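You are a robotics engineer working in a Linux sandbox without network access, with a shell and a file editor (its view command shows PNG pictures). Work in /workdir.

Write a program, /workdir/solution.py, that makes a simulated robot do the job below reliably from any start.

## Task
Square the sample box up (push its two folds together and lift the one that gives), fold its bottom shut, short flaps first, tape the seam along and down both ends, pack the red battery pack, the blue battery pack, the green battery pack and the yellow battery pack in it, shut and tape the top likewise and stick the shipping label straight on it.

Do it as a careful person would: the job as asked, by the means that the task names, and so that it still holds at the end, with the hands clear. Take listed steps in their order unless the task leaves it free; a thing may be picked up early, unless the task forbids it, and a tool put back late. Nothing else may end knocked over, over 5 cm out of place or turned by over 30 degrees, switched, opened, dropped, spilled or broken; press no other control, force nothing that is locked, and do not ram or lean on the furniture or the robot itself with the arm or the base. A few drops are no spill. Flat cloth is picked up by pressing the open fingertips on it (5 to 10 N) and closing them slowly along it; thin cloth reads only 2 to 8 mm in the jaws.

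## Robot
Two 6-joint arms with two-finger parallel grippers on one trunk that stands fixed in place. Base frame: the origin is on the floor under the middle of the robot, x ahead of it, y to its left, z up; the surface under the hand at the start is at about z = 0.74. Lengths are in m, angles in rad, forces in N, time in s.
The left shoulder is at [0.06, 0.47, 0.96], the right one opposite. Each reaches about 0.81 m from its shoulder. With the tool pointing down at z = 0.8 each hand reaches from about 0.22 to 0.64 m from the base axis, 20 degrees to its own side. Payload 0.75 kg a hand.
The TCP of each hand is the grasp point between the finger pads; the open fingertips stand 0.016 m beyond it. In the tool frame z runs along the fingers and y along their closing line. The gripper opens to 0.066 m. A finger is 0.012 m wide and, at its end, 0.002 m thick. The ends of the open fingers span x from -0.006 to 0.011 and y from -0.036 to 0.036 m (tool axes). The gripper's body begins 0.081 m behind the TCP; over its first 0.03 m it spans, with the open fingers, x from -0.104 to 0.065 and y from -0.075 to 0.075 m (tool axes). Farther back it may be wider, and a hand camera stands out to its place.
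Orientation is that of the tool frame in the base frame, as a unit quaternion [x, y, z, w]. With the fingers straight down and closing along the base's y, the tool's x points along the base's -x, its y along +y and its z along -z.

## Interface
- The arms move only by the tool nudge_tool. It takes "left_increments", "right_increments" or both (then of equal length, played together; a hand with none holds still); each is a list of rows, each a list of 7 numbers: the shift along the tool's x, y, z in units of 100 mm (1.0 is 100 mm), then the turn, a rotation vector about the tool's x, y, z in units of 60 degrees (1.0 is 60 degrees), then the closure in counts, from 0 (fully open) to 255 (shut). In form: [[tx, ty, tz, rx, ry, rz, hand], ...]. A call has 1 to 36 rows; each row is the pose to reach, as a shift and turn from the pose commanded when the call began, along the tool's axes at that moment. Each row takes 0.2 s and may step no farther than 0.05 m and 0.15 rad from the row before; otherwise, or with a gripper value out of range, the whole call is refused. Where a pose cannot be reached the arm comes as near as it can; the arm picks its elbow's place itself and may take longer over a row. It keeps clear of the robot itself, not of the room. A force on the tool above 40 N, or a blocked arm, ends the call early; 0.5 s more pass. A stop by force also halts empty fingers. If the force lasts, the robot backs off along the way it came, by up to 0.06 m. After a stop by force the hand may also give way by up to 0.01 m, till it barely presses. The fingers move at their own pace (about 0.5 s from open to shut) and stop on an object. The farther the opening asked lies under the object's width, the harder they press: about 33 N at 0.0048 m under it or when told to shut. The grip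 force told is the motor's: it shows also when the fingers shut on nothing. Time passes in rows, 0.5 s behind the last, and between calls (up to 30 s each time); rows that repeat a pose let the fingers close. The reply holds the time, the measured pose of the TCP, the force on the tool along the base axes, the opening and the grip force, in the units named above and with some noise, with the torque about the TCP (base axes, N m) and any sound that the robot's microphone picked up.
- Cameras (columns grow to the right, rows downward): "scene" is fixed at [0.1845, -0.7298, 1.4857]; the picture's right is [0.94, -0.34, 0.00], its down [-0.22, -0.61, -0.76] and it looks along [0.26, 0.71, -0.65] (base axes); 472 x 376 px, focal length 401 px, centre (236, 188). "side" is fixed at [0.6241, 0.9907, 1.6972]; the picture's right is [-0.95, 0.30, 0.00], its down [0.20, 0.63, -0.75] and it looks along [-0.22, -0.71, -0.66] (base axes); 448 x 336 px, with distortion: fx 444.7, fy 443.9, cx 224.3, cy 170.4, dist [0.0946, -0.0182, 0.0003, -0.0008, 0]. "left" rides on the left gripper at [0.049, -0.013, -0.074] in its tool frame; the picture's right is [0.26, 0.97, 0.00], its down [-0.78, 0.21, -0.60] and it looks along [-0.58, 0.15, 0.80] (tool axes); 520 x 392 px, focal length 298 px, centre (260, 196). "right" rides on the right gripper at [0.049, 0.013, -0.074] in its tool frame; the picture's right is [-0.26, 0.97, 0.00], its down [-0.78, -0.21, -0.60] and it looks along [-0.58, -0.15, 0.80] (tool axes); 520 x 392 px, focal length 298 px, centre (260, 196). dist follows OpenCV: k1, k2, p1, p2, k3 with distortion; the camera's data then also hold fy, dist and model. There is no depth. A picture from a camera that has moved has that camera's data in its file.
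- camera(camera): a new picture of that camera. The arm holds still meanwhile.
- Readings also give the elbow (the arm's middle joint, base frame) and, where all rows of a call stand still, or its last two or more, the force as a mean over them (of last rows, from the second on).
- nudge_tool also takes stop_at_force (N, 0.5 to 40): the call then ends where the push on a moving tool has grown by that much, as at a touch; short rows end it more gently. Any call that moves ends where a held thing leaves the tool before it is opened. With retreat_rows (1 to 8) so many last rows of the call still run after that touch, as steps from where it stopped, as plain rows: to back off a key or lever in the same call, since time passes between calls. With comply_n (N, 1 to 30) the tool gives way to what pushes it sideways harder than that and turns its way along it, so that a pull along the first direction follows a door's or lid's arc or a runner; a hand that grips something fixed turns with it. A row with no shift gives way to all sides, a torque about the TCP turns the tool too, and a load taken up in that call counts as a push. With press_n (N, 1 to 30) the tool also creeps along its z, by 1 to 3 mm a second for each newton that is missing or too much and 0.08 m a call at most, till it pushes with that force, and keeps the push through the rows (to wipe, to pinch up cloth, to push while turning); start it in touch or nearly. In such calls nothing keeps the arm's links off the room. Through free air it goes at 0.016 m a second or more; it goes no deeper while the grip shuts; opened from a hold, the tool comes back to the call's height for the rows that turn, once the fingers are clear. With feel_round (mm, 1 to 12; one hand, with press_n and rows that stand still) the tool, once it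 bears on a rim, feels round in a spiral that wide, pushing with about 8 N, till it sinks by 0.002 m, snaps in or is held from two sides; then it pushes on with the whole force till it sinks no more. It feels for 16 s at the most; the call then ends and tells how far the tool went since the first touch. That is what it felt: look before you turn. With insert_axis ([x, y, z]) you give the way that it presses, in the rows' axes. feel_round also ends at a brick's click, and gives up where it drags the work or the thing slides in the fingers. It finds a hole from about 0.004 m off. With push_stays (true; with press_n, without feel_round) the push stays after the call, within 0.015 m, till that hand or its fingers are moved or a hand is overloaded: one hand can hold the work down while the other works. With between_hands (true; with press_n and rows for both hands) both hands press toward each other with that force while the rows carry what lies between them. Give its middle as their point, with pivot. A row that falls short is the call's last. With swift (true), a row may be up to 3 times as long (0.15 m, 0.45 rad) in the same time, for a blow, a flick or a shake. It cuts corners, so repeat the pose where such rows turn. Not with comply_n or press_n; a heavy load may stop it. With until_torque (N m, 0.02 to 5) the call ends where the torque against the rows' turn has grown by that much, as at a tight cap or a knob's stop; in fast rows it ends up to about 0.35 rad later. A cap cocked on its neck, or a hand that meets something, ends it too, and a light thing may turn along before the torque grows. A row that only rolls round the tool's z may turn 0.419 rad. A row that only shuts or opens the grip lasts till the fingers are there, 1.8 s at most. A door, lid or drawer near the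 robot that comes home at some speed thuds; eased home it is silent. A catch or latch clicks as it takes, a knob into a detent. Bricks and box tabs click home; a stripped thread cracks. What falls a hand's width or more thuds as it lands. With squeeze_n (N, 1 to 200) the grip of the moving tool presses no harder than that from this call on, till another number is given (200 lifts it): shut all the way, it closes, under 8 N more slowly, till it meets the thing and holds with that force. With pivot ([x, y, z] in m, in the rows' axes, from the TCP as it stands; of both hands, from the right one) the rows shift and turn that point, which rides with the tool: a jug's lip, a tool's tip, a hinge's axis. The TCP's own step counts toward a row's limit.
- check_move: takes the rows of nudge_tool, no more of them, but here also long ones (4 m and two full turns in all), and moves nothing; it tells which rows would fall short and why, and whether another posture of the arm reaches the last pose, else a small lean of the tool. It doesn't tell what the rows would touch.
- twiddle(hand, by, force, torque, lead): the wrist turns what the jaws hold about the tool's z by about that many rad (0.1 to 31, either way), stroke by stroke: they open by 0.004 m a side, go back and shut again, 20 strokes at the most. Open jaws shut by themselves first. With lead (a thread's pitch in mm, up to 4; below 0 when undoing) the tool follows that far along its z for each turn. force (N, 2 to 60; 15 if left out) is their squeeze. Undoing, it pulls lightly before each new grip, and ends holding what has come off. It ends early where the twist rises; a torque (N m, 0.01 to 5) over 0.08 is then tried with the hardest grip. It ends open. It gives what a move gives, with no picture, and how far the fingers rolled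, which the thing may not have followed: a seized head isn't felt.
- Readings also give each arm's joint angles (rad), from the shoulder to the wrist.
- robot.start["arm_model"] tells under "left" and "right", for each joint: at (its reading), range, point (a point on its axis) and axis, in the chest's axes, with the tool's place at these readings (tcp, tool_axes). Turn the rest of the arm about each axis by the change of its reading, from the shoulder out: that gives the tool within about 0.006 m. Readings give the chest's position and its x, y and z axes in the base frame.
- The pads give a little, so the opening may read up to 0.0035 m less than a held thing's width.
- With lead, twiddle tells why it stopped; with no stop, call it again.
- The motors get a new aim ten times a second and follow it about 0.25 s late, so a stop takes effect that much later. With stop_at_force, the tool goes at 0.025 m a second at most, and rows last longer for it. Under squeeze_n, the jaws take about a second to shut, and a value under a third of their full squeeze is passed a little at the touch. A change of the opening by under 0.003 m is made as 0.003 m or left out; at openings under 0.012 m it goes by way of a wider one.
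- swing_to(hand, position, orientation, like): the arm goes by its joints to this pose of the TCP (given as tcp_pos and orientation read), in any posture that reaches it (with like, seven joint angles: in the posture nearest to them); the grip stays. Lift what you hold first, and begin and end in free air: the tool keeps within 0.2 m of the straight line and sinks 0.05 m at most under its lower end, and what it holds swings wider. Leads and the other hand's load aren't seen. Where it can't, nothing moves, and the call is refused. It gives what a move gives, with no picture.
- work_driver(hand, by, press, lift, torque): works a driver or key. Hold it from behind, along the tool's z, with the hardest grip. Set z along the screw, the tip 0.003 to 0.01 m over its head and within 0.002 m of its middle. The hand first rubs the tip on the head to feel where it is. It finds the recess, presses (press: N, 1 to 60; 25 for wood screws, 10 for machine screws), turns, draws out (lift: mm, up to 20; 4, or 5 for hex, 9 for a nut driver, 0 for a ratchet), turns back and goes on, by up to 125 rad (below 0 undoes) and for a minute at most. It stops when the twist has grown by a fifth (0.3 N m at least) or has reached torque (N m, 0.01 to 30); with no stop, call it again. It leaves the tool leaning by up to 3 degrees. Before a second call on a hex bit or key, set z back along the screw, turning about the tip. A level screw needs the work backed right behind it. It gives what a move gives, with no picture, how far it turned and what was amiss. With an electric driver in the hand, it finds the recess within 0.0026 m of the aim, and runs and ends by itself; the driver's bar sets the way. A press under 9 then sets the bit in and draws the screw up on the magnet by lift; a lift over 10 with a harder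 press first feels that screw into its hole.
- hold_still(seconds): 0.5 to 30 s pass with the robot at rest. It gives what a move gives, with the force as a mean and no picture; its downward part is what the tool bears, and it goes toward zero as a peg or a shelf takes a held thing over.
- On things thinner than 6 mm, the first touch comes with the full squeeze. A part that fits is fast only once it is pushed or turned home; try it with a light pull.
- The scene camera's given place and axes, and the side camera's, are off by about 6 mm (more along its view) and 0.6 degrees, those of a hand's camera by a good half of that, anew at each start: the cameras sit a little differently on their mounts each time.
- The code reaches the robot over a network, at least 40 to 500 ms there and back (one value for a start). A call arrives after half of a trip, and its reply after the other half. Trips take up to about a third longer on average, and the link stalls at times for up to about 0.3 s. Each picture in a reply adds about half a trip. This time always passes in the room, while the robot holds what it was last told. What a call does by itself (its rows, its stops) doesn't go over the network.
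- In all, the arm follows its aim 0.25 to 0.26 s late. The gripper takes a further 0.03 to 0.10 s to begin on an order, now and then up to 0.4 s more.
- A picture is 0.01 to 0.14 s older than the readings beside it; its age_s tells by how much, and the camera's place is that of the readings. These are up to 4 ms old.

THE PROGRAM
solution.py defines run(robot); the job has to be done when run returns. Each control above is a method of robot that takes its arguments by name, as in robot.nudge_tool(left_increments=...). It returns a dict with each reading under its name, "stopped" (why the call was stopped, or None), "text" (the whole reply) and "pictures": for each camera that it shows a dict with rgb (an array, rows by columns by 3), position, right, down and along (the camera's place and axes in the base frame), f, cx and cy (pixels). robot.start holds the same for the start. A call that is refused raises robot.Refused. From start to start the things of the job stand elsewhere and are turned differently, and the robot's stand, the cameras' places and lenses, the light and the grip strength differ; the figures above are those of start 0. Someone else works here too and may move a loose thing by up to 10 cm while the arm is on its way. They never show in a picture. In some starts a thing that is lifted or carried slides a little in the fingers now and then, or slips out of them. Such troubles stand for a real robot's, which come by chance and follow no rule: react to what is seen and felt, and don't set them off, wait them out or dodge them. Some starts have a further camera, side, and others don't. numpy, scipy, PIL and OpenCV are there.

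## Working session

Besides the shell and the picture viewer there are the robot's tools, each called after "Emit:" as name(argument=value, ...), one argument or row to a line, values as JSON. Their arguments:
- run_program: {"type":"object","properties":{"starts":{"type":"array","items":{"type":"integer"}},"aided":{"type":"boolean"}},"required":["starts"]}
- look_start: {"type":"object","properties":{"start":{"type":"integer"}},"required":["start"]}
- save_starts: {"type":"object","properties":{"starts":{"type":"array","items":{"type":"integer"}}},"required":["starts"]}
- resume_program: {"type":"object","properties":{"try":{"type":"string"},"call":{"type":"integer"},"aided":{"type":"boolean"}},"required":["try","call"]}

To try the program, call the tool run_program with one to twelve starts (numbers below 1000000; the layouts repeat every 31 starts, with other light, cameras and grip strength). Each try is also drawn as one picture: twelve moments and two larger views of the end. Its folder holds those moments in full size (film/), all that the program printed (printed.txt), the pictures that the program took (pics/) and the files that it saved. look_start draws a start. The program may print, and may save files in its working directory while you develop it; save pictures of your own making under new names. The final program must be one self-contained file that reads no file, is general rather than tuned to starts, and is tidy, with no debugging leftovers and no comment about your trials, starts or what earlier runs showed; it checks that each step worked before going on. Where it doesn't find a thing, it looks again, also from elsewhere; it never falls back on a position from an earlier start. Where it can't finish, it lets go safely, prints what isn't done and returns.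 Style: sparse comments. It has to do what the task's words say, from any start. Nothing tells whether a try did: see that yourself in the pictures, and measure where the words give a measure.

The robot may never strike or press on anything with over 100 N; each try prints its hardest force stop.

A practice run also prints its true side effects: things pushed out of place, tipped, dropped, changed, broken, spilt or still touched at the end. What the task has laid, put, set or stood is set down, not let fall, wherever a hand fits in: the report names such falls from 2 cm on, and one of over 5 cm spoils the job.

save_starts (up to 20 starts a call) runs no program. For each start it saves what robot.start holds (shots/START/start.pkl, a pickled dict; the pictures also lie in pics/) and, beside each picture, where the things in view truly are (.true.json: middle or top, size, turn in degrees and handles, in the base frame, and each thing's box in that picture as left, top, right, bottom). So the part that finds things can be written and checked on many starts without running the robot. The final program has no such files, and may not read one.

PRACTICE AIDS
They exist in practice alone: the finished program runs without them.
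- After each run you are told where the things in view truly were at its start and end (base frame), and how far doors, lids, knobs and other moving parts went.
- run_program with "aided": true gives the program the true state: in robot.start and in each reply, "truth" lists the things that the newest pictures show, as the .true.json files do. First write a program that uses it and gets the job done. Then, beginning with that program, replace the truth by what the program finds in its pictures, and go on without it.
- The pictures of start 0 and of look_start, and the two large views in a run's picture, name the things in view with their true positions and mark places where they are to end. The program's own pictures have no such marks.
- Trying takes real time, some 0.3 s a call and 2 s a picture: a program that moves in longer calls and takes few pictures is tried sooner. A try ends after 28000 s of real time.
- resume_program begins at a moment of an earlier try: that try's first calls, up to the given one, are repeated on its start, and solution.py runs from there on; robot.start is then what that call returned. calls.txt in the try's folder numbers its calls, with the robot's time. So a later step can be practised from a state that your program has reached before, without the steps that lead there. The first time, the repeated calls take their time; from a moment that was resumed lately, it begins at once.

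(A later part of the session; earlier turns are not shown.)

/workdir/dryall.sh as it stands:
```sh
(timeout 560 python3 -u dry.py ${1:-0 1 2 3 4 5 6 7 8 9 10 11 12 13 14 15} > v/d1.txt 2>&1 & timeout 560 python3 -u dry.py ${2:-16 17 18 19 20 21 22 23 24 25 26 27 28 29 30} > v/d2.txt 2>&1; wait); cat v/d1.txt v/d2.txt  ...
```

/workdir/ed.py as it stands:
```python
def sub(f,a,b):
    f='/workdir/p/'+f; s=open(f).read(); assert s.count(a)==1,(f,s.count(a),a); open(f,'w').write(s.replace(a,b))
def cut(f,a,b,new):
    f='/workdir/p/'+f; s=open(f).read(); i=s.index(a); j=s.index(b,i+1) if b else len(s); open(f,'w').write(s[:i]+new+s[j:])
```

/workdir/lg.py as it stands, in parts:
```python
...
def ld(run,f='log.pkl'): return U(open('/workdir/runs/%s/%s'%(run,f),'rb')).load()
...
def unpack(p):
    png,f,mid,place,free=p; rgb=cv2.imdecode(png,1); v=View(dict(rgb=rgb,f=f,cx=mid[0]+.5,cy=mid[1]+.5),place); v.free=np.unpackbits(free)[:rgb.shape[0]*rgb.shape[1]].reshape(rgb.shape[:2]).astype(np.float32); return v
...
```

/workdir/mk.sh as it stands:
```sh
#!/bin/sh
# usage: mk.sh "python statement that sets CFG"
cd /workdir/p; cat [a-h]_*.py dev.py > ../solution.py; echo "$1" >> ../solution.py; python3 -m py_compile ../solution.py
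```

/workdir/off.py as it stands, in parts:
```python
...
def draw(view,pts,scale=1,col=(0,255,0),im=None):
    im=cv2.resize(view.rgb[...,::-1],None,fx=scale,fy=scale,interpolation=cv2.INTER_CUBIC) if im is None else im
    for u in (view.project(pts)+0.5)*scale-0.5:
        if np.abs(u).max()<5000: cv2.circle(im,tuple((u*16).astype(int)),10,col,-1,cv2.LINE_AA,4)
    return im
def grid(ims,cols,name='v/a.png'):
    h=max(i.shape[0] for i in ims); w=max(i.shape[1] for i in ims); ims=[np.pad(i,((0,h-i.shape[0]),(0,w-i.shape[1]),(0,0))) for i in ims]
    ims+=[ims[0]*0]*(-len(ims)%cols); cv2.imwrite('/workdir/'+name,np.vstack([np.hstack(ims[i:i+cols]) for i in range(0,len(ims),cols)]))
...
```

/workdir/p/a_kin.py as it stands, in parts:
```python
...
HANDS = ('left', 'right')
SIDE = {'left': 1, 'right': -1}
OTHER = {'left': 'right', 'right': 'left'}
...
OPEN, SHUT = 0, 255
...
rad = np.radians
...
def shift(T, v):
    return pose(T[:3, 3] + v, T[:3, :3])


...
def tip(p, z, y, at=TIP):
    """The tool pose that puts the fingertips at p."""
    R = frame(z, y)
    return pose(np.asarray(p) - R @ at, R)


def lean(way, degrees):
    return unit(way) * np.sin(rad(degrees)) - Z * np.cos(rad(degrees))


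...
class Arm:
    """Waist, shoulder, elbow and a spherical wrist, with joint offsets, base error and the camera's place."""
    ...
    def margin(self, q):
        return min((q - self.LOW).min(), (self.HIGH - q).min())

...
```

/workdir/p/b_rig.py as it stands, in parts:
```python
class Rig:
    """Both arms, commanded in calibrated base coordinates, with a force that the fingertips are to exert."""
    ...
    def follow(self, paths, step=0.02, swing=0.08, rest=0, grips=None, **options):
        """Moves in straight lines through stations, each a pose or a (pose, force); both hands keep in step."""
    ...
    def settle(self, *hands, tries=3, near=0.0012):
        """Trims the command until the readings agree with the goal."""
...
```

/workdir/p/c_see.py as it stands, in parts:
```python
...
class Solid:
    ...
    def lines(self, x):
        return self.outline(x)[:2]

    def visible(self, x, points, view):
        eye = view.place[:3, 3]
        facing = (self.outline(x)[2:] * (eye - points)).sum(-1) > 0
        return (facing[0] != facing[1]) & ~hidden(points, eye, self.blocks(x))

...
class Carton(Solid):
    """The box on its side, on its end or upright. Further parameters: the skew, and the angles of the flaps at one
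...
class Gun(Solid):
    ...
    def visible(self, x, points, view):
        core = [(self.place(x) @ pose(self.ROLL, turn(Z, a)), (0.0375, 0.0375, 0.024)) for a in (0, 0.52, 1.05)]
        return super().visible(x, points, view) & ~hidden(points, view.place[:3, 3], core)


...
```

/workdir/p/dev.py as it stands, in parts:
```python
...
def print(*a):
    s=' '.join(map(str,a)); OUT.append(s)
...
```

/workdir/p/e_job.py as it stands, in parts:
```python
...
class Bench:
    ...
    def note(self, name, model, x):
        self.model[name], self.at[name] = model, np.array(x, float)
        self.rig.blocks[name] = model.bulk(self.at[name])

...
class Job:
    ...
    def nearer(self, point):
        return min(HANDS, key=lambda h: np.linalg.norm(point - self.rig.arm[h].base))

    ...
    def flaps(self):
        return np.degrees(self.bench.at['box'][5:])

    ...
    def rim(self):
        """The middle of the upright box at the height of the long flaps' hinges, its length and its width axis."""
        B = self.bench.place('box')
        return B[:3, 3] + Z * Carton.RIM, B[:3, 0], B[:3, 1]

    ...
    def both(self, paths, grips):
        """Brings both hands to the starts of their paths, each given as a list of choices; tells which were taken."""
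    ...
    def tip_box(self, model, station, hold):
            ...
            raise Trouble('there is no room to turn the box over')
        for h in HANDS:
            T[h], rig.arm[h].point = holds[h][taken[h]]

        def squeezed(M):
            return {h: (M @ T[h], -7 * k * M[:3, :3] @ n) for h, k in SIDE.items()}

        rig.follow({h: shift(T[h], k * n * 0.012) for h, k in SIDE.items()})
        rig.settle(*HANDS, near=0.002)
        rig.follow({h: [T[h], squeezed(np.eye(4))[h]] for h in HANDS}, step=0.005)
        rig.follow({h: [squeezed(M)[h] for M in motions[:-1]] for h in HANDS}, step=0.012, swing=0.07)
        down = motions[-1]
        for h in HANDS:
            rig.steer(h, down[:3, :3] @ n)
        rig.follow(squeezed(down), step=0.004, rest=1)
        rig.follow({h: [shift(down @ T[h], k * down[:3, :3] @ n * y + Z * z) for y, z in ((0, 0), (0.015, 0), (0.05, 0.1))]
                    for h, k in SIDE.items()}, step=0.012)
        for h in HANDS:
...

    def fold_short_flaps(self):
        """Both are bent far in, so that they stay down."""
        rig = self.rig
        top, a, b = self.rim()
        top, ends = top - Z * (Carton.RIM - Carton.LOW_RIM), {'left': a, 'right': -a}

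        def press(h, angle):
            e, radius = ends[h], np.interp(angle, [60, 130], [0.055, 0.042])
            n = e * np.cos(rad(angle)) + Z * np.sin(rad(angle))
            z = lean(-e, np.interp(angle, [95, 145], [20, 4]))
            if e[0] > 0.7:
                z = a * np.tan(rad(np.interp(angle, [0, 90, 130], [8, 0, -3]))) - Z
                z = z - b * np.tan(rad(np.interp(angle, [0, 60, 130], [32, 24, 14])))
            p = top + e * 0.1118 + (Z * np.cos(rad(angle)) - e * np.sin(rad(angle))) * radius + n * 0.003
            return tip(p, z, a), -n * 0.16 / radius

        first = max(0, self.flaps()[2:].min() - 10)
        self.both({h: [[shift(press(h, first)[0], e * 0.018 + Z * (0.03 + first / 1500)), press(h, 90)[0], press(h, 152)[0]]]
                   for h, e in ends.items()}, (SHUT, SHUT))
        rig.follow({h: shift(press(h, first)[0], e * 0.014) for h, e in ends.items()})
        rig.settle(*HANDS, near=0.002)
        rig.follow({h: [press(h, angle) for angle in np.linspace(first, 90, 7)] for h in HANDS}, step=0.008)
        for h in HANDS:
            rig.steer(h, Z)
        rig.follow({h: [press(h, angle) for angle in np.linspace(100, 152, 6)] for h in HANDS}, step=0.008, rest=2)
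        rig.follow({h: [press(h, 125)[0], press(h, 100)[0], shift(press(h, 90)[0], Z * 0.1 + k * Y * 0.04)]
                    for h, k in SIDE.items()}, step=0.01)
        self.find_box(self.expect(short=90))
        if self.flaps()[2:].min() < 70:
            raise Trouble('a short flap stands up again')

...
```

```bash
cd /workdir; cat > e.py <<'EOF'
exec(open('ed.py').read())
cut('e_job.py',"    def fold_short_flaps(","        rig.settle(*HANDS, near=0.002)\n        rig.follow({h: [press(h, angle) for angle in np.linspace(first, 90, 7)]",'''    def fold_short_flaps(self):
        """Both are bent far in, so that they stay down."""
        rig = self.rig
        top, a, b = self.rim()
        top, first = top - Z * (Carton.RIM - Carton.LOW_RIM), max(0, self.flaps()[2:].min() - 10)
        ends = {self.nearer(top + a): a, OTHER[self.nearer(top + a)]: -a}

        def press(h, angle, way=None):
            e, radius, (flip, more) = ends[h], np.interp(angle, [60, 130], [0.055, 0.042]), way or taken[h]
            n = e * np.cos(rad(angle)) + Z * np.sin(rad(angle))
            z = lean(-e, np.interp(angle, [95, 145], [20, 4]))
            if e[0] > 0.7:
                z = a * np.tan(rad(np.interp(angle, [0, 90, 130], [8, 0, -3]))) - Z
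                z = z - SIDE[h] * b * np.tan(rad(more + np.interp(angle, [0, 60, 130], [32, 24, 14])))
            p = top + e * 0.1118 + (Z * np.cos(rad(angle)) - e * np.sin(rad(angle))) * radius + n * 0.003
            return tip(p, z, flip * a), -n * 0.16 / radius

        def outside_flap(h, z, way=None):
            return shift(press(h, first, way)[0], ends[h] * 0.015 + Z * z)

        ways = list(product((1, -1), (0, 4)))
        paths = {h: [[outside_flap(h, 0.03 + first / 1500, way), outside_flap(h, 0, way)]
                     + [press(h, angle, way)[0] for angle in (30, 60, 90, 130, 152)] for way in ways] for h in HANDS}
        taken = {h: ways[k] for h, k in self.both(paths, (SHUT, SHUT)).items()}
        rig.follow({h: outside_flap(h, 0) for h in HANDS})
''')
EOF
python3 e.py; cat > x_station.py <<'EOF'
rig=job.rig
for y in (-0.06,-0.04,-0.015,0.01,0.03):
  for x in (0.35,0.365,0.38):
    job.bench.note("box",Carton("upright",90),[x,y,rad(2),0,0,-0.7,-0.7,0,0]); NOTE=[]; M=[]
    op=Rig.play
    def pl(s,t,*a,**k):
        for h,tr in t.items(): M.append((round(s.arm[h].margin(np.array(tr)),2),h[0],int(np.minimum(np.array(tr)-Arm.LOW,Arm.HIGH-np.array(tr)).min(0).argmin())))
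        op(s,t,*a,**k)
    Rig.play=pl; out=[]
    for f in (job.fold_short_flaps,job.fold_long_flaps,job.tape):
        try: M=[]; f(); out.append(min(M))
        except Trouble as e: out.append(str(e))
    Rig.play=op; print(x,y,str(out).replace("np.float64",""),[n for n in NOTE if "margin" not in n[2]][:2])
EOF
X="$(cat x_station.py)" python3 dry.py 12 2>&1 | cut -c1-250
```

```text
#### layout 12
  packs [('r', 0.31, 0.22, 0, 3), ('b', 0.31, 0.22, 0, 2), ('g', 0.55, -0.2, -90, 1), ('y', 0.31, 0.22, 0, 1)]
  16 s cpu, 921 s robot, box [ 0.365 -0.015  0.035]
0.35 -0.06 [((0.28), 'l', 1), ((0.57), 'l', 1), ((0.33), 'l', 1)] []
0.365 -0.06 [((0.25), 'l', 1), ((0.55), 'l', 1), ((0.32), 'l', 1)] []
0.38 -0.06 [((0.22), 'l', 1), ((0.52), 'l', 1), ((0.3), 'l', 1)] []
0.35 -0.04 [((0.35), 'r', 1), ((0.62), 'l', 1), ((0.41), 'l', 1)] []
0.365 -0.04 [((0.31), 'r', 1), ((0.6), 'l', 1), ((0.39), 'l', 1)] []
0.38 -0.04 [((0.25), 'r', 1), ((0.57), 'l', 1), ((0.38), 'l', 1)] []
0.35 -0.015 [((0.25), 'l', 1), ((0.68), 'l', 1), ((0.49), 'l', 1)] []
0.365 -0.015 [((0.22), 'l', 1), ((0.65), 'l', 1), ((0.47), 'l', 1)] []
0.38 -0.015 [((0.15), 'l', 1), ((0.62), 'l', 1), ((0.46), 'l', 1)] []
0.35 0.01 [((0.29), 'l', 1), ((0.67), 'r', 1), ((0.48), 'r', 4)] []
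0.365 0.01 [((0.29), 'l', 1), ((0.64), 'r', 1), ((0.44), 'r', 2)] []
0.38 0.01 [((0.24), 'l', 1), ((0.62), 'r', 1), ((0.29), 'r', 2)] []
0.35 0.03 [((0.35), 'l', 1), ((0.63), 'r', 1), ((0.44), 'r', 2)] []
0.365 0.03 [((0.31), 'l', 1), ((0.6), 'r', 1), ((0.29), 'r', 2)] []
0.38 0.03 [((0.26), 'l', 1), ((0.57), 'r', 1), ((0.04), 'r', 2)] []
```

```bash
cd /workdir; ./mk.sh "CFG.update(stop=99)"; (sh dryall.sh > v/dall.txt 2>&1 &) ; echo
```

```text
(no output)
```

Emit:
run_program(
  starts=[0,4,8,12],
  aided=true,
)

```text
start 0: the program ran to its end; ended at 430 s after 184 calls; force stops 0; side effects: none; picture: runs/045_start0/film.png
truly, at the start (base frame, m): sample box middle [0.406, -0.097, 0.742], turned -71.0 degrees; battery pack middle [0.334, 0.134, 0.75], turned 167.0 degrees; sample box inside top [0.368, -0.11, 0.818], turned -71.0 degrees; battery pack middle [0.301, 0.311, 0.75], turned -67.0 degrees; battery pack middle [0.473, 0.112, 0.75], turned 18.0 degrees; battery pack middle [0.46, 0.237, 0.75], turned 10.0 degrees; shipping label middle [0.607, 0.198, 0.815], turned -85.0 degrees; sample box left bottom flap middle [0.319, -0.09, 0.748], turned to 0.0 degrees (shut 90.0, open 0.0); sample box front bottom flap middle [0.327, -0.124, 0.742], turned to 0.0 degrees (shut 90.0, open 0.0); sample box left wall middle [0.395, -0.064, 0.748], turned to 2.0 degrees (shut 90.0, open 0.0); sample box left top flap middle [0.47, -0.038, 0.748], turned to 0.0 degrees (shut 90.0, open 0.0); clipboard middle [0.5, 0.375, 0.746], turned -88.0 degrees; sample box back bottom flap middle [0.375, -0.266, 0.751], turned to 0.0 degrees (shut 90.0, open 0.0); sample box front top flap middle [0.485, -0.07, 0.742], turned to 0.0 degrees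 (shut 90.0, open 0.0); sample box back wall middle [0.454, -0.239, 0.751], turned to 178.0 degrees (shut 90.0, open 0.0); label feeder middle [0.633, 0.2, 0.777], turned -85.0 degrees
truly, at the end (base frame, m): sample box middle [0.368, -0.046, 0.742], turned -85.0 degrees; battery pack middle [0.31, 0.42, 0.75], turned -180.0 degrees; battery pack middle [0.301, 0.311, 0.75], turned -67.0 degrees; battery pack middle [0.341, 0.211, 0.75], turned 0.0 degrees; battery pack middle [0.46, 0.237, 0.75], turned 10.0 degrees; shipping label middle [0.607, 0.198, 0.815], turned -85.0 degrees; sample box back bottom flap middle [0.287, -0.08, 0.893], turned to 0.0 degrees (shut 90.0, open 0.0); sample box back wall middle [0.371, -0.072, 0.893], turned to 100.4 degrees (shut 90.0, open 0.0); sample box left bottom flap middle [0.279, 0.045, 0.818], turned to 0.0 degrees (shut 90.0, open 0.0); sample box right bottom flap middle [0.301, -0.178, 0.817], turned to -0.0 degrees (shut 90.0, open 0.0); sample box left wall middle [0.359, 0.052, 0.818], turned to 79.6 degrees (shut 90.0, open 0.0); sample box right wall middle [0.38, -0.17, 0.817], turned to 79.6 degrees (shut 90.0, open 0.0); sample box back top flap middle [0.454, -0.065, 0.893], turned to 0.0 degrees (shut 90.0, open 0.0); sample box left top flap middle [0.439, 0.06, 0.818], turned to 0.0 degrees (shut 90.0, open 0.0); sample box right top flap middle [0.46, -0.163, 0.817], turned to -0.0 degrees (shut 90.0, open 0.0); sample box front bottom flap middle [0.285, -0.054, 0.742], turned to 0.1 degrees (shut 90.0, open 0.0)
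truly, parts that move: sample box left bottom flap turns from 90 (shut) to 0 (open) degrees: 0 at the start, 0 to 0 on the way, 0 at the end; sample box front bottom flap turns from 90 (shut) to 0 (open) degrees: 0 at the start, 0 to 0.1 on the way, 0.1 at the end; sample box left wall turns from 90 (shut) to 0 (open) degrees: 2 at the start, 2 to 135 on the way, 79.6 at the end; sample box left top flap turns from 90 (shut) to 0 (open) degrees: 0 at the start, 0 to 0 on the way, 0 at the end; sample box back bottom flap turns from 90 (shut) to 0 (open) degrees: 0 at the start, 0 to 0 on the way, 0 at the end; sample box front top flap turns from 90 (shut) to 0 (open) degrees: 0 at the start, 0 to 0.1 on the way, 0.1 at the end; sample box back wall turns from 90 (shut) to 0 (open) degrees: 178 at the start, 45 to 178 on the way, 100.4 at the end; sample box back top flap turns from 90 (shut) to 0 (open) degrees: 0 at the start, 0 to 0 on the way, 0 at the end
['== 4 square the box up [148] t=327']
FAILED Trouble('the box is not square') [('square', 1436)]

start 4: the program ran to its end; ended at 440 s after 251 calls; force stops 0; side effects: none; picture: runs/045_start4/film.png
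truly, at the start (base frame, m): sample box middle [0.355, -0.174, 0.742], turned -64.0 degrees; battery pack middle [0.302, 0.03, 0.75], turned 76.0 degrees; sample box inside top [0.32, -0.191, 0.818], turned -64.0 degrees; battery pack middle [0.311, 0.222, 0.75], turned 86.0 degrees; battery pack middle [0.433, 0.02, 0.75], turned -46.0 degrees; battery pack middle [0.504, 0.126, 0.75], turned -6.0 degrees; shipping label middle [0.613, 0.048, 0.815], turned -90.0 degrees; sample box left wall middle [0.34, -0.142, 0.748], turned to 2.0 degrees (shut 90.0, open 0.0); sample box left top flap middle [0.412, -0.107, 0.748], turned to 0.0 degrees (shut 90.0, open 0.0); sample box front top flap middle [0.431, -0.137, 0.742], turned to 0.0 degrees (shut 90.0, open 0.0); sample box left bottom flap middle [0.268, -0.177, 0.748], turned to 0.0 degrees (shut 90.0, open 0.0); sample box front bottom flap middle [0.28, -0.211, 0.742], turned to 0.0 degrees (shut 90.0, open 0.0); sample box back wall middle [0.421, -0.308, 0.751], turned to 178.0 degrees (shut 90.0, open 0.0); sample box back top flap middle [0.497, -0.271, 0.751], turned to 0.0 degrees (shut 90.0, open 0.0); sample box back bottom flap middle [0.346, -0.345, 0.751], turned to 0.0 degrees (shut 90.0, open 0.0); sample box right wall middle [0.437, -0.34, 0.744], turned to 2.0 degrees (shut 90.0, open 0.0)
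truly, at the end (base frame, m): battery pack middle [0.312, 0.22, 0.77], turned 86.0 degrees; sample box inside top [0.324, -0.119, 0.818], turned -82.0 degrees; battery pack middle [0.311, 0.222, 0.75], turned 86.0 degrees; battery pack middle [0.321, 0.323, 0.77], turned -1.0 degrees; battery pack middle [0.322, 0.325, 0.75], turned -1.0 degrees; shipping label middle [0.613, 0.048, 0.815], turned -90.0 degrees; sample box back wall middle [0.383, -0.262, 0.751], turned to 178.0 degrees (shut 90.0, open 0.0); sample box left wall middle [0.358, -0.079, 0.748], turned to 2.0 degrees (shut 90.0, open 0.0); sample box back bottom flap middle [0.3, -0.274, 0.751], turned to 0.0 degrees (shut 90.0, open 0.0); sample box back top flap middle [0.466, -0.251, 0.751], turned to 0.0 degrees (shut 90.0, open 0.0); sample box front bottom flap middle [0.28, -0.125, 0.742], turned to 0.1 degrees (shut 90.0, open 0.0); sample box right wall middle [0.388, -0.297, 0.744], turned to 2.0 degrees (shut 90.0, open 0.0); sample box front top flap middle [0.446, -0.103, 0.742], turned to 0.0 degrees (shut 90.0, open 0.0); sample box left bottom flap middle [0.279, -0.09, 0.748], turned to 0.0 degrees (shut 90.0, open 0.0); sample box left top flap middle [0.437, -0.068, 0.748], turned to 0.0 degrees (shut 90.0, open 0.0); sample box right bottom flap middle [0.308, -0.308, 0.744], turned to -0.0 degrees (shut 90.0, open 0.0)
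truly, parts that move: sample box left wall turns from 90 (shut) to 0 (open) degrees: 2 at the start, 2 to 2 on the way, 2 at the end; sample box left top flap turns from 90 (shut) to 0 (open) degrees: 0 at the start, 0 to 0 on the way, 0 at the end; sample box front top flap turns from 90 (shut) to 0 (open) degrees: 0 at the start, 0 to 0 on the way, 0 at the end; sample box left bottom flap turns from 90 (shut) to 0 (open) degrees: 0 at the start, 0 to 0 on the way, 0 at the end; sample box front bottom flap turns from 90 (shut) to 0 (open) degrees: 0 at the start, 0 to 0.1 on the way, 0.1 at the end; sample box back wall turns from 90 (shut) to 0 (open) degrees: 178 at the start, 178 to 178 on the way, 178 at the end; sample box back top flap turns from 90 (shut) to 0 (open) degrees: 0 at the start, 0 to 0 on the way, 0 at the end; sample box back bottom flap turns from 90 (shut) to 0 (open) degrees: 0 at the start, 0 to 0 on the way, 0 at the end
['== 2 bring the box to its place [146] t=244']
FAILED Trouble('the flat box does not come to its place') [('bring_box', 1375)]

start 8: the program ran to its end; ended at 273 s after 150 calls; force stops 0; side effects: none; picture: runs/045_start8/film.png
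truly, at the start (base frame, m): sample box middle [0.405, -0.115, 0.742], turned -90.0 degrees; battery pack middle [0.359, 0.061, 0.75], turned -55.0 degrees; sample box inside top [0.365, -0.115, 0.818], turned -90.0 degrees; battery pack middle [0.302, 0.235, 0.75], turned 106.0 degrees; battery pack middle [0.575, -0.011, 0.75], turned 95.0 degrees; battery pack middle [0.441, 0.173, 0.75], turned 178.0 degrees; shipping label middle [0.61, 0.12, 0.815], turned -90.0 degrees; sample box left bottom flap middle [0.325, -0.08, 0.748], turned to 0.0 degrees (shut 90.0, open 0.0); sample box front bottom flap middle [0.321, -0.115, 0.742], turned to 0.0 degrees (shut 90.0, open 0.0); clipboard middle [0.5, 0.325, 0.746], turned -88.0 degrees; sample box left wall middle [0.405, -0.08, 0.748], turned to 2.0 degrees (shut 90.0, open 0.0); sample box back bottom flap middle [0.321, -0.265, 0.751], turned to 0.0 degrees (shut 90.0, open 0.0); sample box left top flap middle [0.485, -0.08, 0.748], turned to 0.0 degrees (shut 90.0, open 0.0); sample box front top flap middle [0.489, -0.115, 0.742], turned to 0.0 degrees (shut 90.0, open 0.0); sample box back wall middle [0.405, -0.265, 0.751], turned to 178.0 degrees (shut 90.0, open 0.0); label feeder middle [0.636, 0.12, 0.777], turned -90.0 degrees
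truly, at the end (base frame, m): battery pack middle [0.311, 0.351, 0.75], turned 0.0 degrees; sample box inside top [0.327, -0.086, 0.818], turned -88.0 degrees; battery pack middle [0.302, 0.235, 0.75], turned 106.0 degrees; battery pack middle [0.575, -0.011, 0.75], turned 95.0 degrees; battery pack middle [0.514, 0.204, 0.75], turned 180.0 degrees; shipping label middle [0.61, 0.12, 0.815], turned -90.0 degrees; sample box left top flap middle [0.445, -0.047, 0.748], turned to 0.0 degrees (shut 90.0, open 0.0); sample box front top flap middle [0.451, -0.082, 0.742], turned to 0.0 degrees (shut 90.0, open 0.0); sample box left wall middle [0.366, -0.05, 0.748], turned to 2.0 degrees (shut 90.0, open 0.0); sample box back top flap middle [0.455, -0.232, 0.751], turned to 0.0 degrees (shut 90.0, open 0.0); label feeder middle [0.636, 0.12, 0.777], turned -90.0 degrees; sample box left bottom flap middle [0.286, -0.053, 0.748], turned to 0.0 degrees (shut 90.0, open 0.0); sample box back wall middle [0.372, -0.235, 0.751], turned to 178.0 degrees (shut 90.0, open 0.0); sample box front bottom flap middle [0.283, -0.088, 0.742], turned to 0.1 degrees (shut 90.0, open 0.0); sample box back bottom flap middle [0.288, -0.238, 0.751], turned to 0.0 degrees (shut 90.0, open 0.0); leaflet middle [0.799, -0.24, 0.873], turned -90.0 degrees
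truly, parts that move: sample box left bottom flap turns from 90 (shut) to 0 (open) degrees: 0 at the start, 0 to 0 on the way, 0 at the end; sample box front bottom flap turns from 90 (shut) to 0 (open) degrees: 0 at the start, 0 to 0.1 on the way, 0.1 at the end; sample box left wall turns from 90 (shut) to 0 (open) degrees: 2 at the start, 2 to 2 on the way, 2 at the end; sample box back bottom flap turns from 90 (shut) to 0 (open) degrees: 0 at the start, 0 to 0 on the way, 0 at the end; sample box left top flap turns from 90 (shut) to 0 (open) degrees: 0 at the start, 0 to 0 on the way, 0 at the end; sample box front top flap turns from 90 (shut) to 0 (open) degrees: 0 at the start, 0 to 0 on the way, 0 at the end; sample box back wall turns from 90 (shut) to 0 (open) degrees: 178 at the start, 178 to 178 on the way, 178 at the end; sample box back top flap turns from 90 (shut) to 0 (open) degrees: 0 at the start, 0 to 0 on the way, 0 at the end
['== 3 fetch the far packs [146] t=265']
FAILED Trouble('the green is out of reach') [('tidy', 1278), ('set_aside', 1266), ('drag', 1326)]

start 12: the program ran to its end; ended at 286 s after 159 calls; force stops 0; side effects: none; picture: runs/045_start12/film.png
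truly, at the start (base frame, m): sample box middle [0.408, -0.306, 0.742], turned -65.0 degrees; battery pack middle [0.335, -0.041, 0.75], turned 8.0 degrees; sample box inside top [0.372, -0.323, 0.818], turned -65.0 degrees; battery pack middle [0.331, 0.11, 0.75], turned 81.0 degrees; battery pack middle [0.506, -0.107, 0.75], turned -6.0 degrees; battery pack middle [0.514, -0.003, 0.75], turned -33.0 degrees; shipping label middle [0.631, -0.097, 0.815], turned -94.0 degrees; sample box front bottom flap middle [0.332, -0.341, 0.742], turned to 0.0 degrees (shut 90.0, open 0.0); sample box left bottom flap middle [0.321, -0.308, 0.748], turned to 0.0 degrees (shut 90.0, open 0.0); sample box left wall middle [0.394, -0.274, 0.748], turned to 2.0 degrees (shut 90.0, open 0.0); sample box back bottom flap middle [0.395, -0.478, 0.751], turned to 0.0 degrees (shut 90.0, open 0.0); sample box back wall middle [0.471, -0.442, 0.751], turned to 178.0 degrees (shut 90.0, open 0.0); sample box left top flap middle [0.466, -0.241, 0.748], turned to 0.0 degrees (shut 90.0, open 0.0); sample box front top flap middle [0.484, -0.271, 0.742], turned to 0.0 degrees (shut 90.0, open 0.0); sample box right bottom flap middle [0.413, -0.508, 0.744], turned to -0.0 degrees (shut 90.0, open 0.0); sample box right wall middle [0.486, -0.475, 0.744], turned to 2.0 degrees (shut 90.0, open 0.0)
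truly, at the end (base frame, m): sample box middle [0.408, -0.306, 0.742], turned -65.0 degrees; battery pack middle [0.329, 0.027, 0.75], turned 8.0 degrees; sample box inside top [0.372, -0.323, 0.818], turned -65.0 degrees; battery pack middle [0.314, 0.221, 0.77], turned 0.0 degrees; battery pack middle [0.572, -0.22, 0.75], turned 60.0 degrees; battery pack middle [0.313, 0.221, 0.75], turned 0.0 degrees; shipping label middle [0.631, -0.097, 0.815], turned -94.0 degrees; clipboard middle [0.5, 0.175, 0.746], turned -88.0 degrees; sample box left top flap middle [0.466, -0.241, 0.748], turned to 0.0 degrees (shut 90.0, open 0.0); sample box left wall middle [0.394, -0.274, 0.748], turned to 2.0 degrees (shut 90.0, open 0.0); sample box left bottom flap middle [0.321, -0.308, 0.748], turned to 0.0 degrees (shut 90.0, open 0.0); sample box front bottom flap middle [0.332, -0.341, 0.742], turned to 0.0 degrees (shut 90.0, open 0.0); label feeder middle [0.657, -0.099, 0.777], turned -94.0 degrees; sample box front top flap middle [0.484, -0.271, 0.742], turned to 0.0 degrees (shut 90.0, open 0.0); sample box back bottom flap middle [0.395, -0.478, 0.751], turned to 0.0 degrees (shut 90.0, open 0.0); sample box back wall middle [0.471, -0.442, 0.751], turned to 178.0 degrees (shut 90.0, open 0.0)
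truly, parts that move: sample box front bottom flap turns from 90 (shut) to 0 (open) degrees: 0 at the start, 0 to 0 on the way, 0 at the end; sample box left bottom flap turns from 90 (shut) to 0 (open) degrees: 0 at the start, 0 to 0 on the way, 0 at the end; sample box left wall turns from 90 (shut) to 0 (open) degrees: 2 at the start, 2 to 2 on the way, 2 at the end; sample box back bottom flap turns from 90 (shut) to 0 (open) degrees: 0 at the start, 0 to 0 on the way, 0 at the end; sample box back wall turns from 90 (shut) to 0 (open) degrees: 178 at the start, 178 to 178 on the way, 178 at the end; sample box left top flap turns from 90 (shut) to 0 (open) degrees: 0 at the start, 0 to 0 on the way, 0 at the end; sample box front top flap turns from 90 (shut) to 0 (open) degrees: 0 at the start, 0 to 0 on the way, 0 at the end; sample box right bottom flap turns from 90 (shut) to 0 (open) degrees: -0 at the start, -0 to -0 on the way, -0 at the end
['== 1 clear the place for the box [70] t=124']
FAILED Stopped('stopped in row 6 (left hand): the held thing left the tool; the commanded pose is now the measured one') [('tidy', 1278), ('set_aside', 1262), ('carry', 1233), ('follow', 322), ('play'
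```

```bash
cd /workdir; cat v/dall.txt; sed -n '/== 2/,$p' runs/045_start0/out.txt | cut -c1-170; sed -n '/== 2/,$p' runs/045_start4/out.txt | grep -v near | cut -c1-70;  tail -8 runs/045_start12/out.txt | cut -c1-170; python3 lg.py 045_start12 150 160;  python3 lg.py 045_start0 168 178 right
```

```text
#### layout 0 # 1 # 2 # 3 # 4 # 5 # 6 # 7 # 8
3 fetch the far packs 2s [('tidy:303', 'r', 'margin 0.00')]  # 9 # 10
1 clear the place for the box 45s []  # 11 # 12 # 13 # 14 # 15 # 16 # 17 # 18
21 stick the label on 4s [('stick_label:849', 'l', 'platform -0.002')]  # 19 # 20 # 21 # 22 # 23 # 24 # 25
1 clear the place for the box 38s []  # 26 # 27 # 28 # 29
3 fetch the far packs 2s [('tidy:303', 'r', 'margin 0.01')]  # 30
21 stick the label on 2s [('stick_label:849', 'l', 'platform -0.002')] 
== 2 bring the box to its place [123] t=275
  [129] box k=0 looks=1 share 0.47 at 429.4 -170.1 -71.3 1.0 87.8 -0.0 -0.1 0.0 -0.1 | err -0.2 -0.7 -0.1 0.9 -0.1 -0.0 -0.1 nan -0.1
  [136] near box True share 0.40 moved -0.7 1.4 0.1 -0.0
  [146] box k=0 looks=1 share 0.41 at 370.2 -122.1 -86.1 0.4 87.8 -0.0 -0.1 0.0 -0.1 | err -0.7 -0.7 -0.5 0.3 -0.1 -0.0 -0.2 nan -0.1
== 3 fetch the far packs [147] t=327
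== 4 square the box up [148] t=327
  [154] box k=0 looks=1 share 0.47 at 370.5 -122.7 -85.6 1.0 87.8 -0.0 -0.1 0.0 -0.1 | err -0.5 -1.3 0.0 0.9 -0.1 -0.0 -0.2 nan -0.1
  [183] box k=0 looks=1 share 0.44 at 369.1 -69.4 -84.6 -1.6 1.0 2.1 0.8 -2.7 -1.3 | err -0.0 -9.3 -0.0 -1.7 -9.3 2.1 0.7 -2.7 -1.3
      FIXED
FAILED Trouble('the box is not square') [('square', 1436)]
== 2 bring the box to its place [146] t=244
  [153] box k=0 looks=1 share 0.47 at 393.2 -234.5 -63.3 0.4 87.7 -0.0
  [170] box k=0 looks=1 share 0.47 at 364.7 -187.4 -75.3 0.5 87.7 -0.0
  [188] box k=0 looks=1 share 0.45 at 367.4 -186.4 -77.2 0.6 87.7 0.0 
  [205] box k=0 looks=1 share 0.46 at 375.7 -183.4 -80.1 0.6 87.8 0.0 
  [222] box k=0 looks=1 share 0.46 at 377.5 -184.1 -81.1 0.3 87.8 0.0 
  [240] box k=0 looks=1 share 0.46 at 378.4 -184.4 -81.3 0.6 87.8 0.0 
FAILED Trouble('the flat box does not come to its place') [('bring_box
  [120] green k=0 looks=1 share 0.81 at 571.1 -217.4 60.2 -0.4 | err 1.3 2.2 0.0 -0.4
  [123] blue k=0 looks=1 share 1.00 at 328.3 109.7 81.7 -0.6 | err 0.5 0.1 0.5 -0.6
  [131] near blue True share 0.94 moved -0.8 0.5 0.1 -0.2
  [142] blue k=0 looks=1 share 1.00 at 310.1 221.9 0.4 -0.3 | err -0.4 1.3 0.2 -0.3
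  [145] red k=0 looks=1 share 1.00 at 333.0 -41.0 8.3 -0.6 | err 0.7 0.4 0.1 -0.6
  [152] near red True share 0.97 moved -0.3 -0.6 0.2 -0.1
   [157] ['tidy:1278', 'set_aside:1262'] stopped in row 6 (left hand): the held thing left the tool; the commanded pose is now the measured one
FAILED Stopped('stopped in row 6 (left hand): the held thing left the tool; the commanded pose is now the measured one') [('tidy', 1278), ('set_aside', 1262), ('carry', 1
150 tidy:1278,set_aside:1262 | l at [333 -41 779] miss [0 0 0] rot [0 0 0] push [0 0 0] F [0 -1 0] w 66.0  
151 tidy:1278,set_aside:1262 | l at [333 -41 779] miss [0 0 0] rot [0 0 0] push [0 0 0] F [1 -1 2] w 66.0  
153 tidy:1278,set_aside:1262 | l at [332 -42 747] miss [-1 -1 2] rot [0 0 0] push [0 0 0] F [0 0 1] w 66.0  
154 tidy:1278,set_aside:1262 | l at [333 -42 744] miss [0 -1 0] rot [0 0 0] push [0 0 0] F [0 0 1] w 66.0  
155 tidy:1278,set_aside:1262 | l at [333 -40 741] miss [0 1 -3] rot [0 0 0] push [0 0 0] F [1 -1 3] w 50.3  
156 tidy:1278,set_aside:1262 | l at [332 -41 804] miss [-1 0 -1] rot [0 0 0] push [0 0 0] F [0 1 -4] w 50.3  
157 tidy:1278,set_aside:1262 | l at [327 68 808] miss [17 -154 3] rot [-1 -1 5] push [0 0 0] F [0 0 0] w 0.0 stopped in row 6 (left hand): the held thing left the tool; the commanded pose is now the measured one 
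158 tidy:1278,set_aside:1262 | l at [328 67 815] miss [1 -1 7] rot [-1 0 0] push [0 0 0] F [1 -1 -2] w 66.0  
168 square:1424,follow:322 | r at [385 -267 788] miss [3 2 3] rot [0 -1 1] push [-1 14 -1] F [0 -13 0] w 66.0  
169 square:1424,follow:322 | r at [386 -259 814] miss [5 -3 2] rot [0 -1 0] push [-1 8 -1] F [1 -9 -1] w 66.0  
170 square:1425,follow:322 | r at [381 -137 904] miss [9 2 12] rot [0 -2 0] push [0 3 -2] F [0 -4 9] w 66.0  
171 square:1427,follow:322 | r at [381 -139 900] miss [10 -1 11] rot [0 -2 0] push [0 2 -5] F [-1 -4 9] w 66.0  
173 square:1430,follow:322 | r at [379 -114 901] miss [9 -1 12] rot [0 -2 0] push [0 0 -5] F [-3 -3 13] w 65.8  
174 square:1430,follow:322 | r at [375 -76 894] miss [8 2 12] rot [1 -2 0] push [0 0 -3] F [-1 -2 8] w 65.5  
175 square:1430,follow:322 | r at [371 -42 877] miss [7 3 11] rot [1 -2 0] push [0 0 -1] F [-2 -1 4] w 65.8  
176 square:1430,follow:322 | r at [373 -15 854] miss [10 0 15] rot [0 -3 0] push [0 0 0] F [-3 -7 8] w 66.0  
177 square:1431,follow:322 | r at [376 -104 973] miss [7 -3 6] rot [0 -2 0] push [0 0 0] F [0 0 -1] w 66.0  
```

```bash
cd /workdir; grep -A8 "over" runs/015_start0/printed.txt | grep -i "wall\|\[{" | cut -c1-150 | tail -6; grep "left wall turns" -o runs/015_start0/*.txt | head -1; cat > fv.py <<'EOF'
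exec(open('lg.py').read().split("if __name__")[0])
def overlay(f,xs,scale=1.5,model=None):
    ims=[]
    for p in f['views'][-1][:4]:
        v=unpack(p); im=None; m=model or f['guesses'][f['k'] if isinstance(f['k'],int) else 0][0]
        for x,c in zip(xs,((0,255,0),(255,0,255),(0,255,255))):
            P,_=m.lines(x); im=draw(v,P[m.visible(x,P,v)],scale,c,im)
        ims.append(im)
    return ims
def getf(run,n): return [f for f in ld(run)[1] if f['n']==n][-1]
def tru(f): return np.where(np.isnan(f['true']),f['x'],f['true'])
if __name__=='__main__' and sys.argv[0]=='fv.py':
    ims=[]
    for run,n in zip(sys.argv[1::2],sys.argv[2::2]):
        f=getf(run,int(n)); ims+=overlay(f,[f['x']]+([tru(f)] if f['true'] is not None else []),float(os.environ.get('S',1.3)))
    grid(ims,2)
EOF
python3 fv.py 045_start0 183
```

```text
(no output)
```

View /workdir/v/a.png

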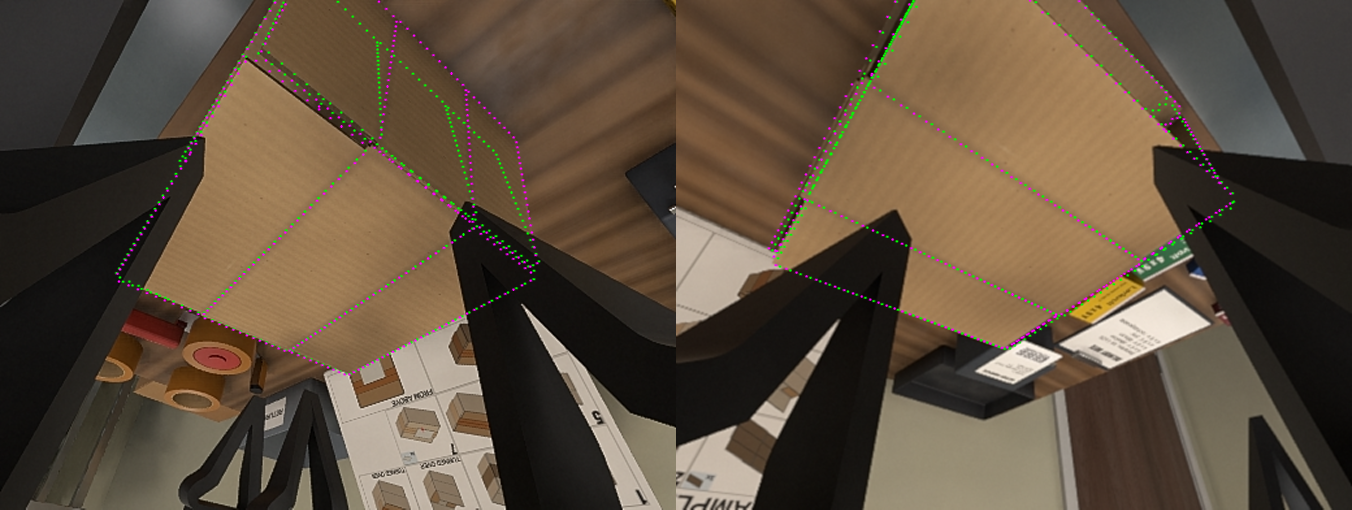

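```bash
cd /workdir; tail -12 runs/015_start0/printed.txt | cut -c1-220
```

```text
[131] top bbf=0 btf=0 bw=97 ftf=0 lbf=0 ltf=0 lw=83 rbf=-0 rtf=-0 rw=83 box ([0.42, -0.022, 0.743], -87.0, 0) gun None
[133] free bbf=0 btf=0 bw=98 fbf=0 ftf=0 ltf=0 lw=82 rbf=-0 rtf=-0 rw=82 box ([0.42, -0.021, 0.742], -87.0, 0) gun None
[134] over R p=[ 0.429 -0.089  0.911] e=[ 2.  -3.   2.8]/0.7 F=[-3.5 -4.3  6.1] w=0.0660
bbf=0 btf=0 bw=86 fbf=0 ftf=0 lbf=0 lw=94 rbf=-0 rtf=-0 rw=94 ([0.42, -0.02, 0.742], -87.0, 0)
[135] over R p=[ 0.427 -0.05   0.903] e=[ 1.4 -1.6  3.4]/0.5 F=[-3.4 -3.3  3.1] w=0.0660
bbf=0 btf=0 bw=71 fbf=0 ftf=0 ltf=0 lw=109 rbf=-0 rtf=-0 rw=109 ([0.42, -0.02, 0.742], -87.0, 0)
[136] over R p=[ 0.425 -0.014  0.886] e=[ 1.1 -0.7  3.8]/0.4 F=[-3.3 -3.5  0.9] w=0.0660
bbf=0 btf=0 bw=56 fbf=0 ftf=0 ltf=0 lw=124 rbf=-0 rtf=-0 rw=124 ([0.42, -0.02, 0.742], -87.0, 0)
[137] over R p=[0.429 0.011 0.868] e=[ 7.4 -4.  12.8]/1.2 F=[-3.6 -6.4  6. ] w=0.0660
bbf=0 btf=0 bw=45 fbf=0 ftf=0 ltf=0 lw=135 rbf=-0 rtf=-0 rw=135 ([0.421, -0.016, 0.742], -87.0, 0)
[139] 140 bbf=0 btf=0 bw=45 fbf=0 ftf=0 lw=135 rbf=-0 rtf=-0 rw=135 box ([0.421, -0.015, 0.742], -87.0, 0) gun None
[143] rest bbf=0 btf=0 bw=94 lbf=0 ltf=0 lw=86 rbf=-0 box ([0.421, -0.015, 0.742], -87.0, 0) gun ([0.44, -0.45, 0.769], 6.0, 0)
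```

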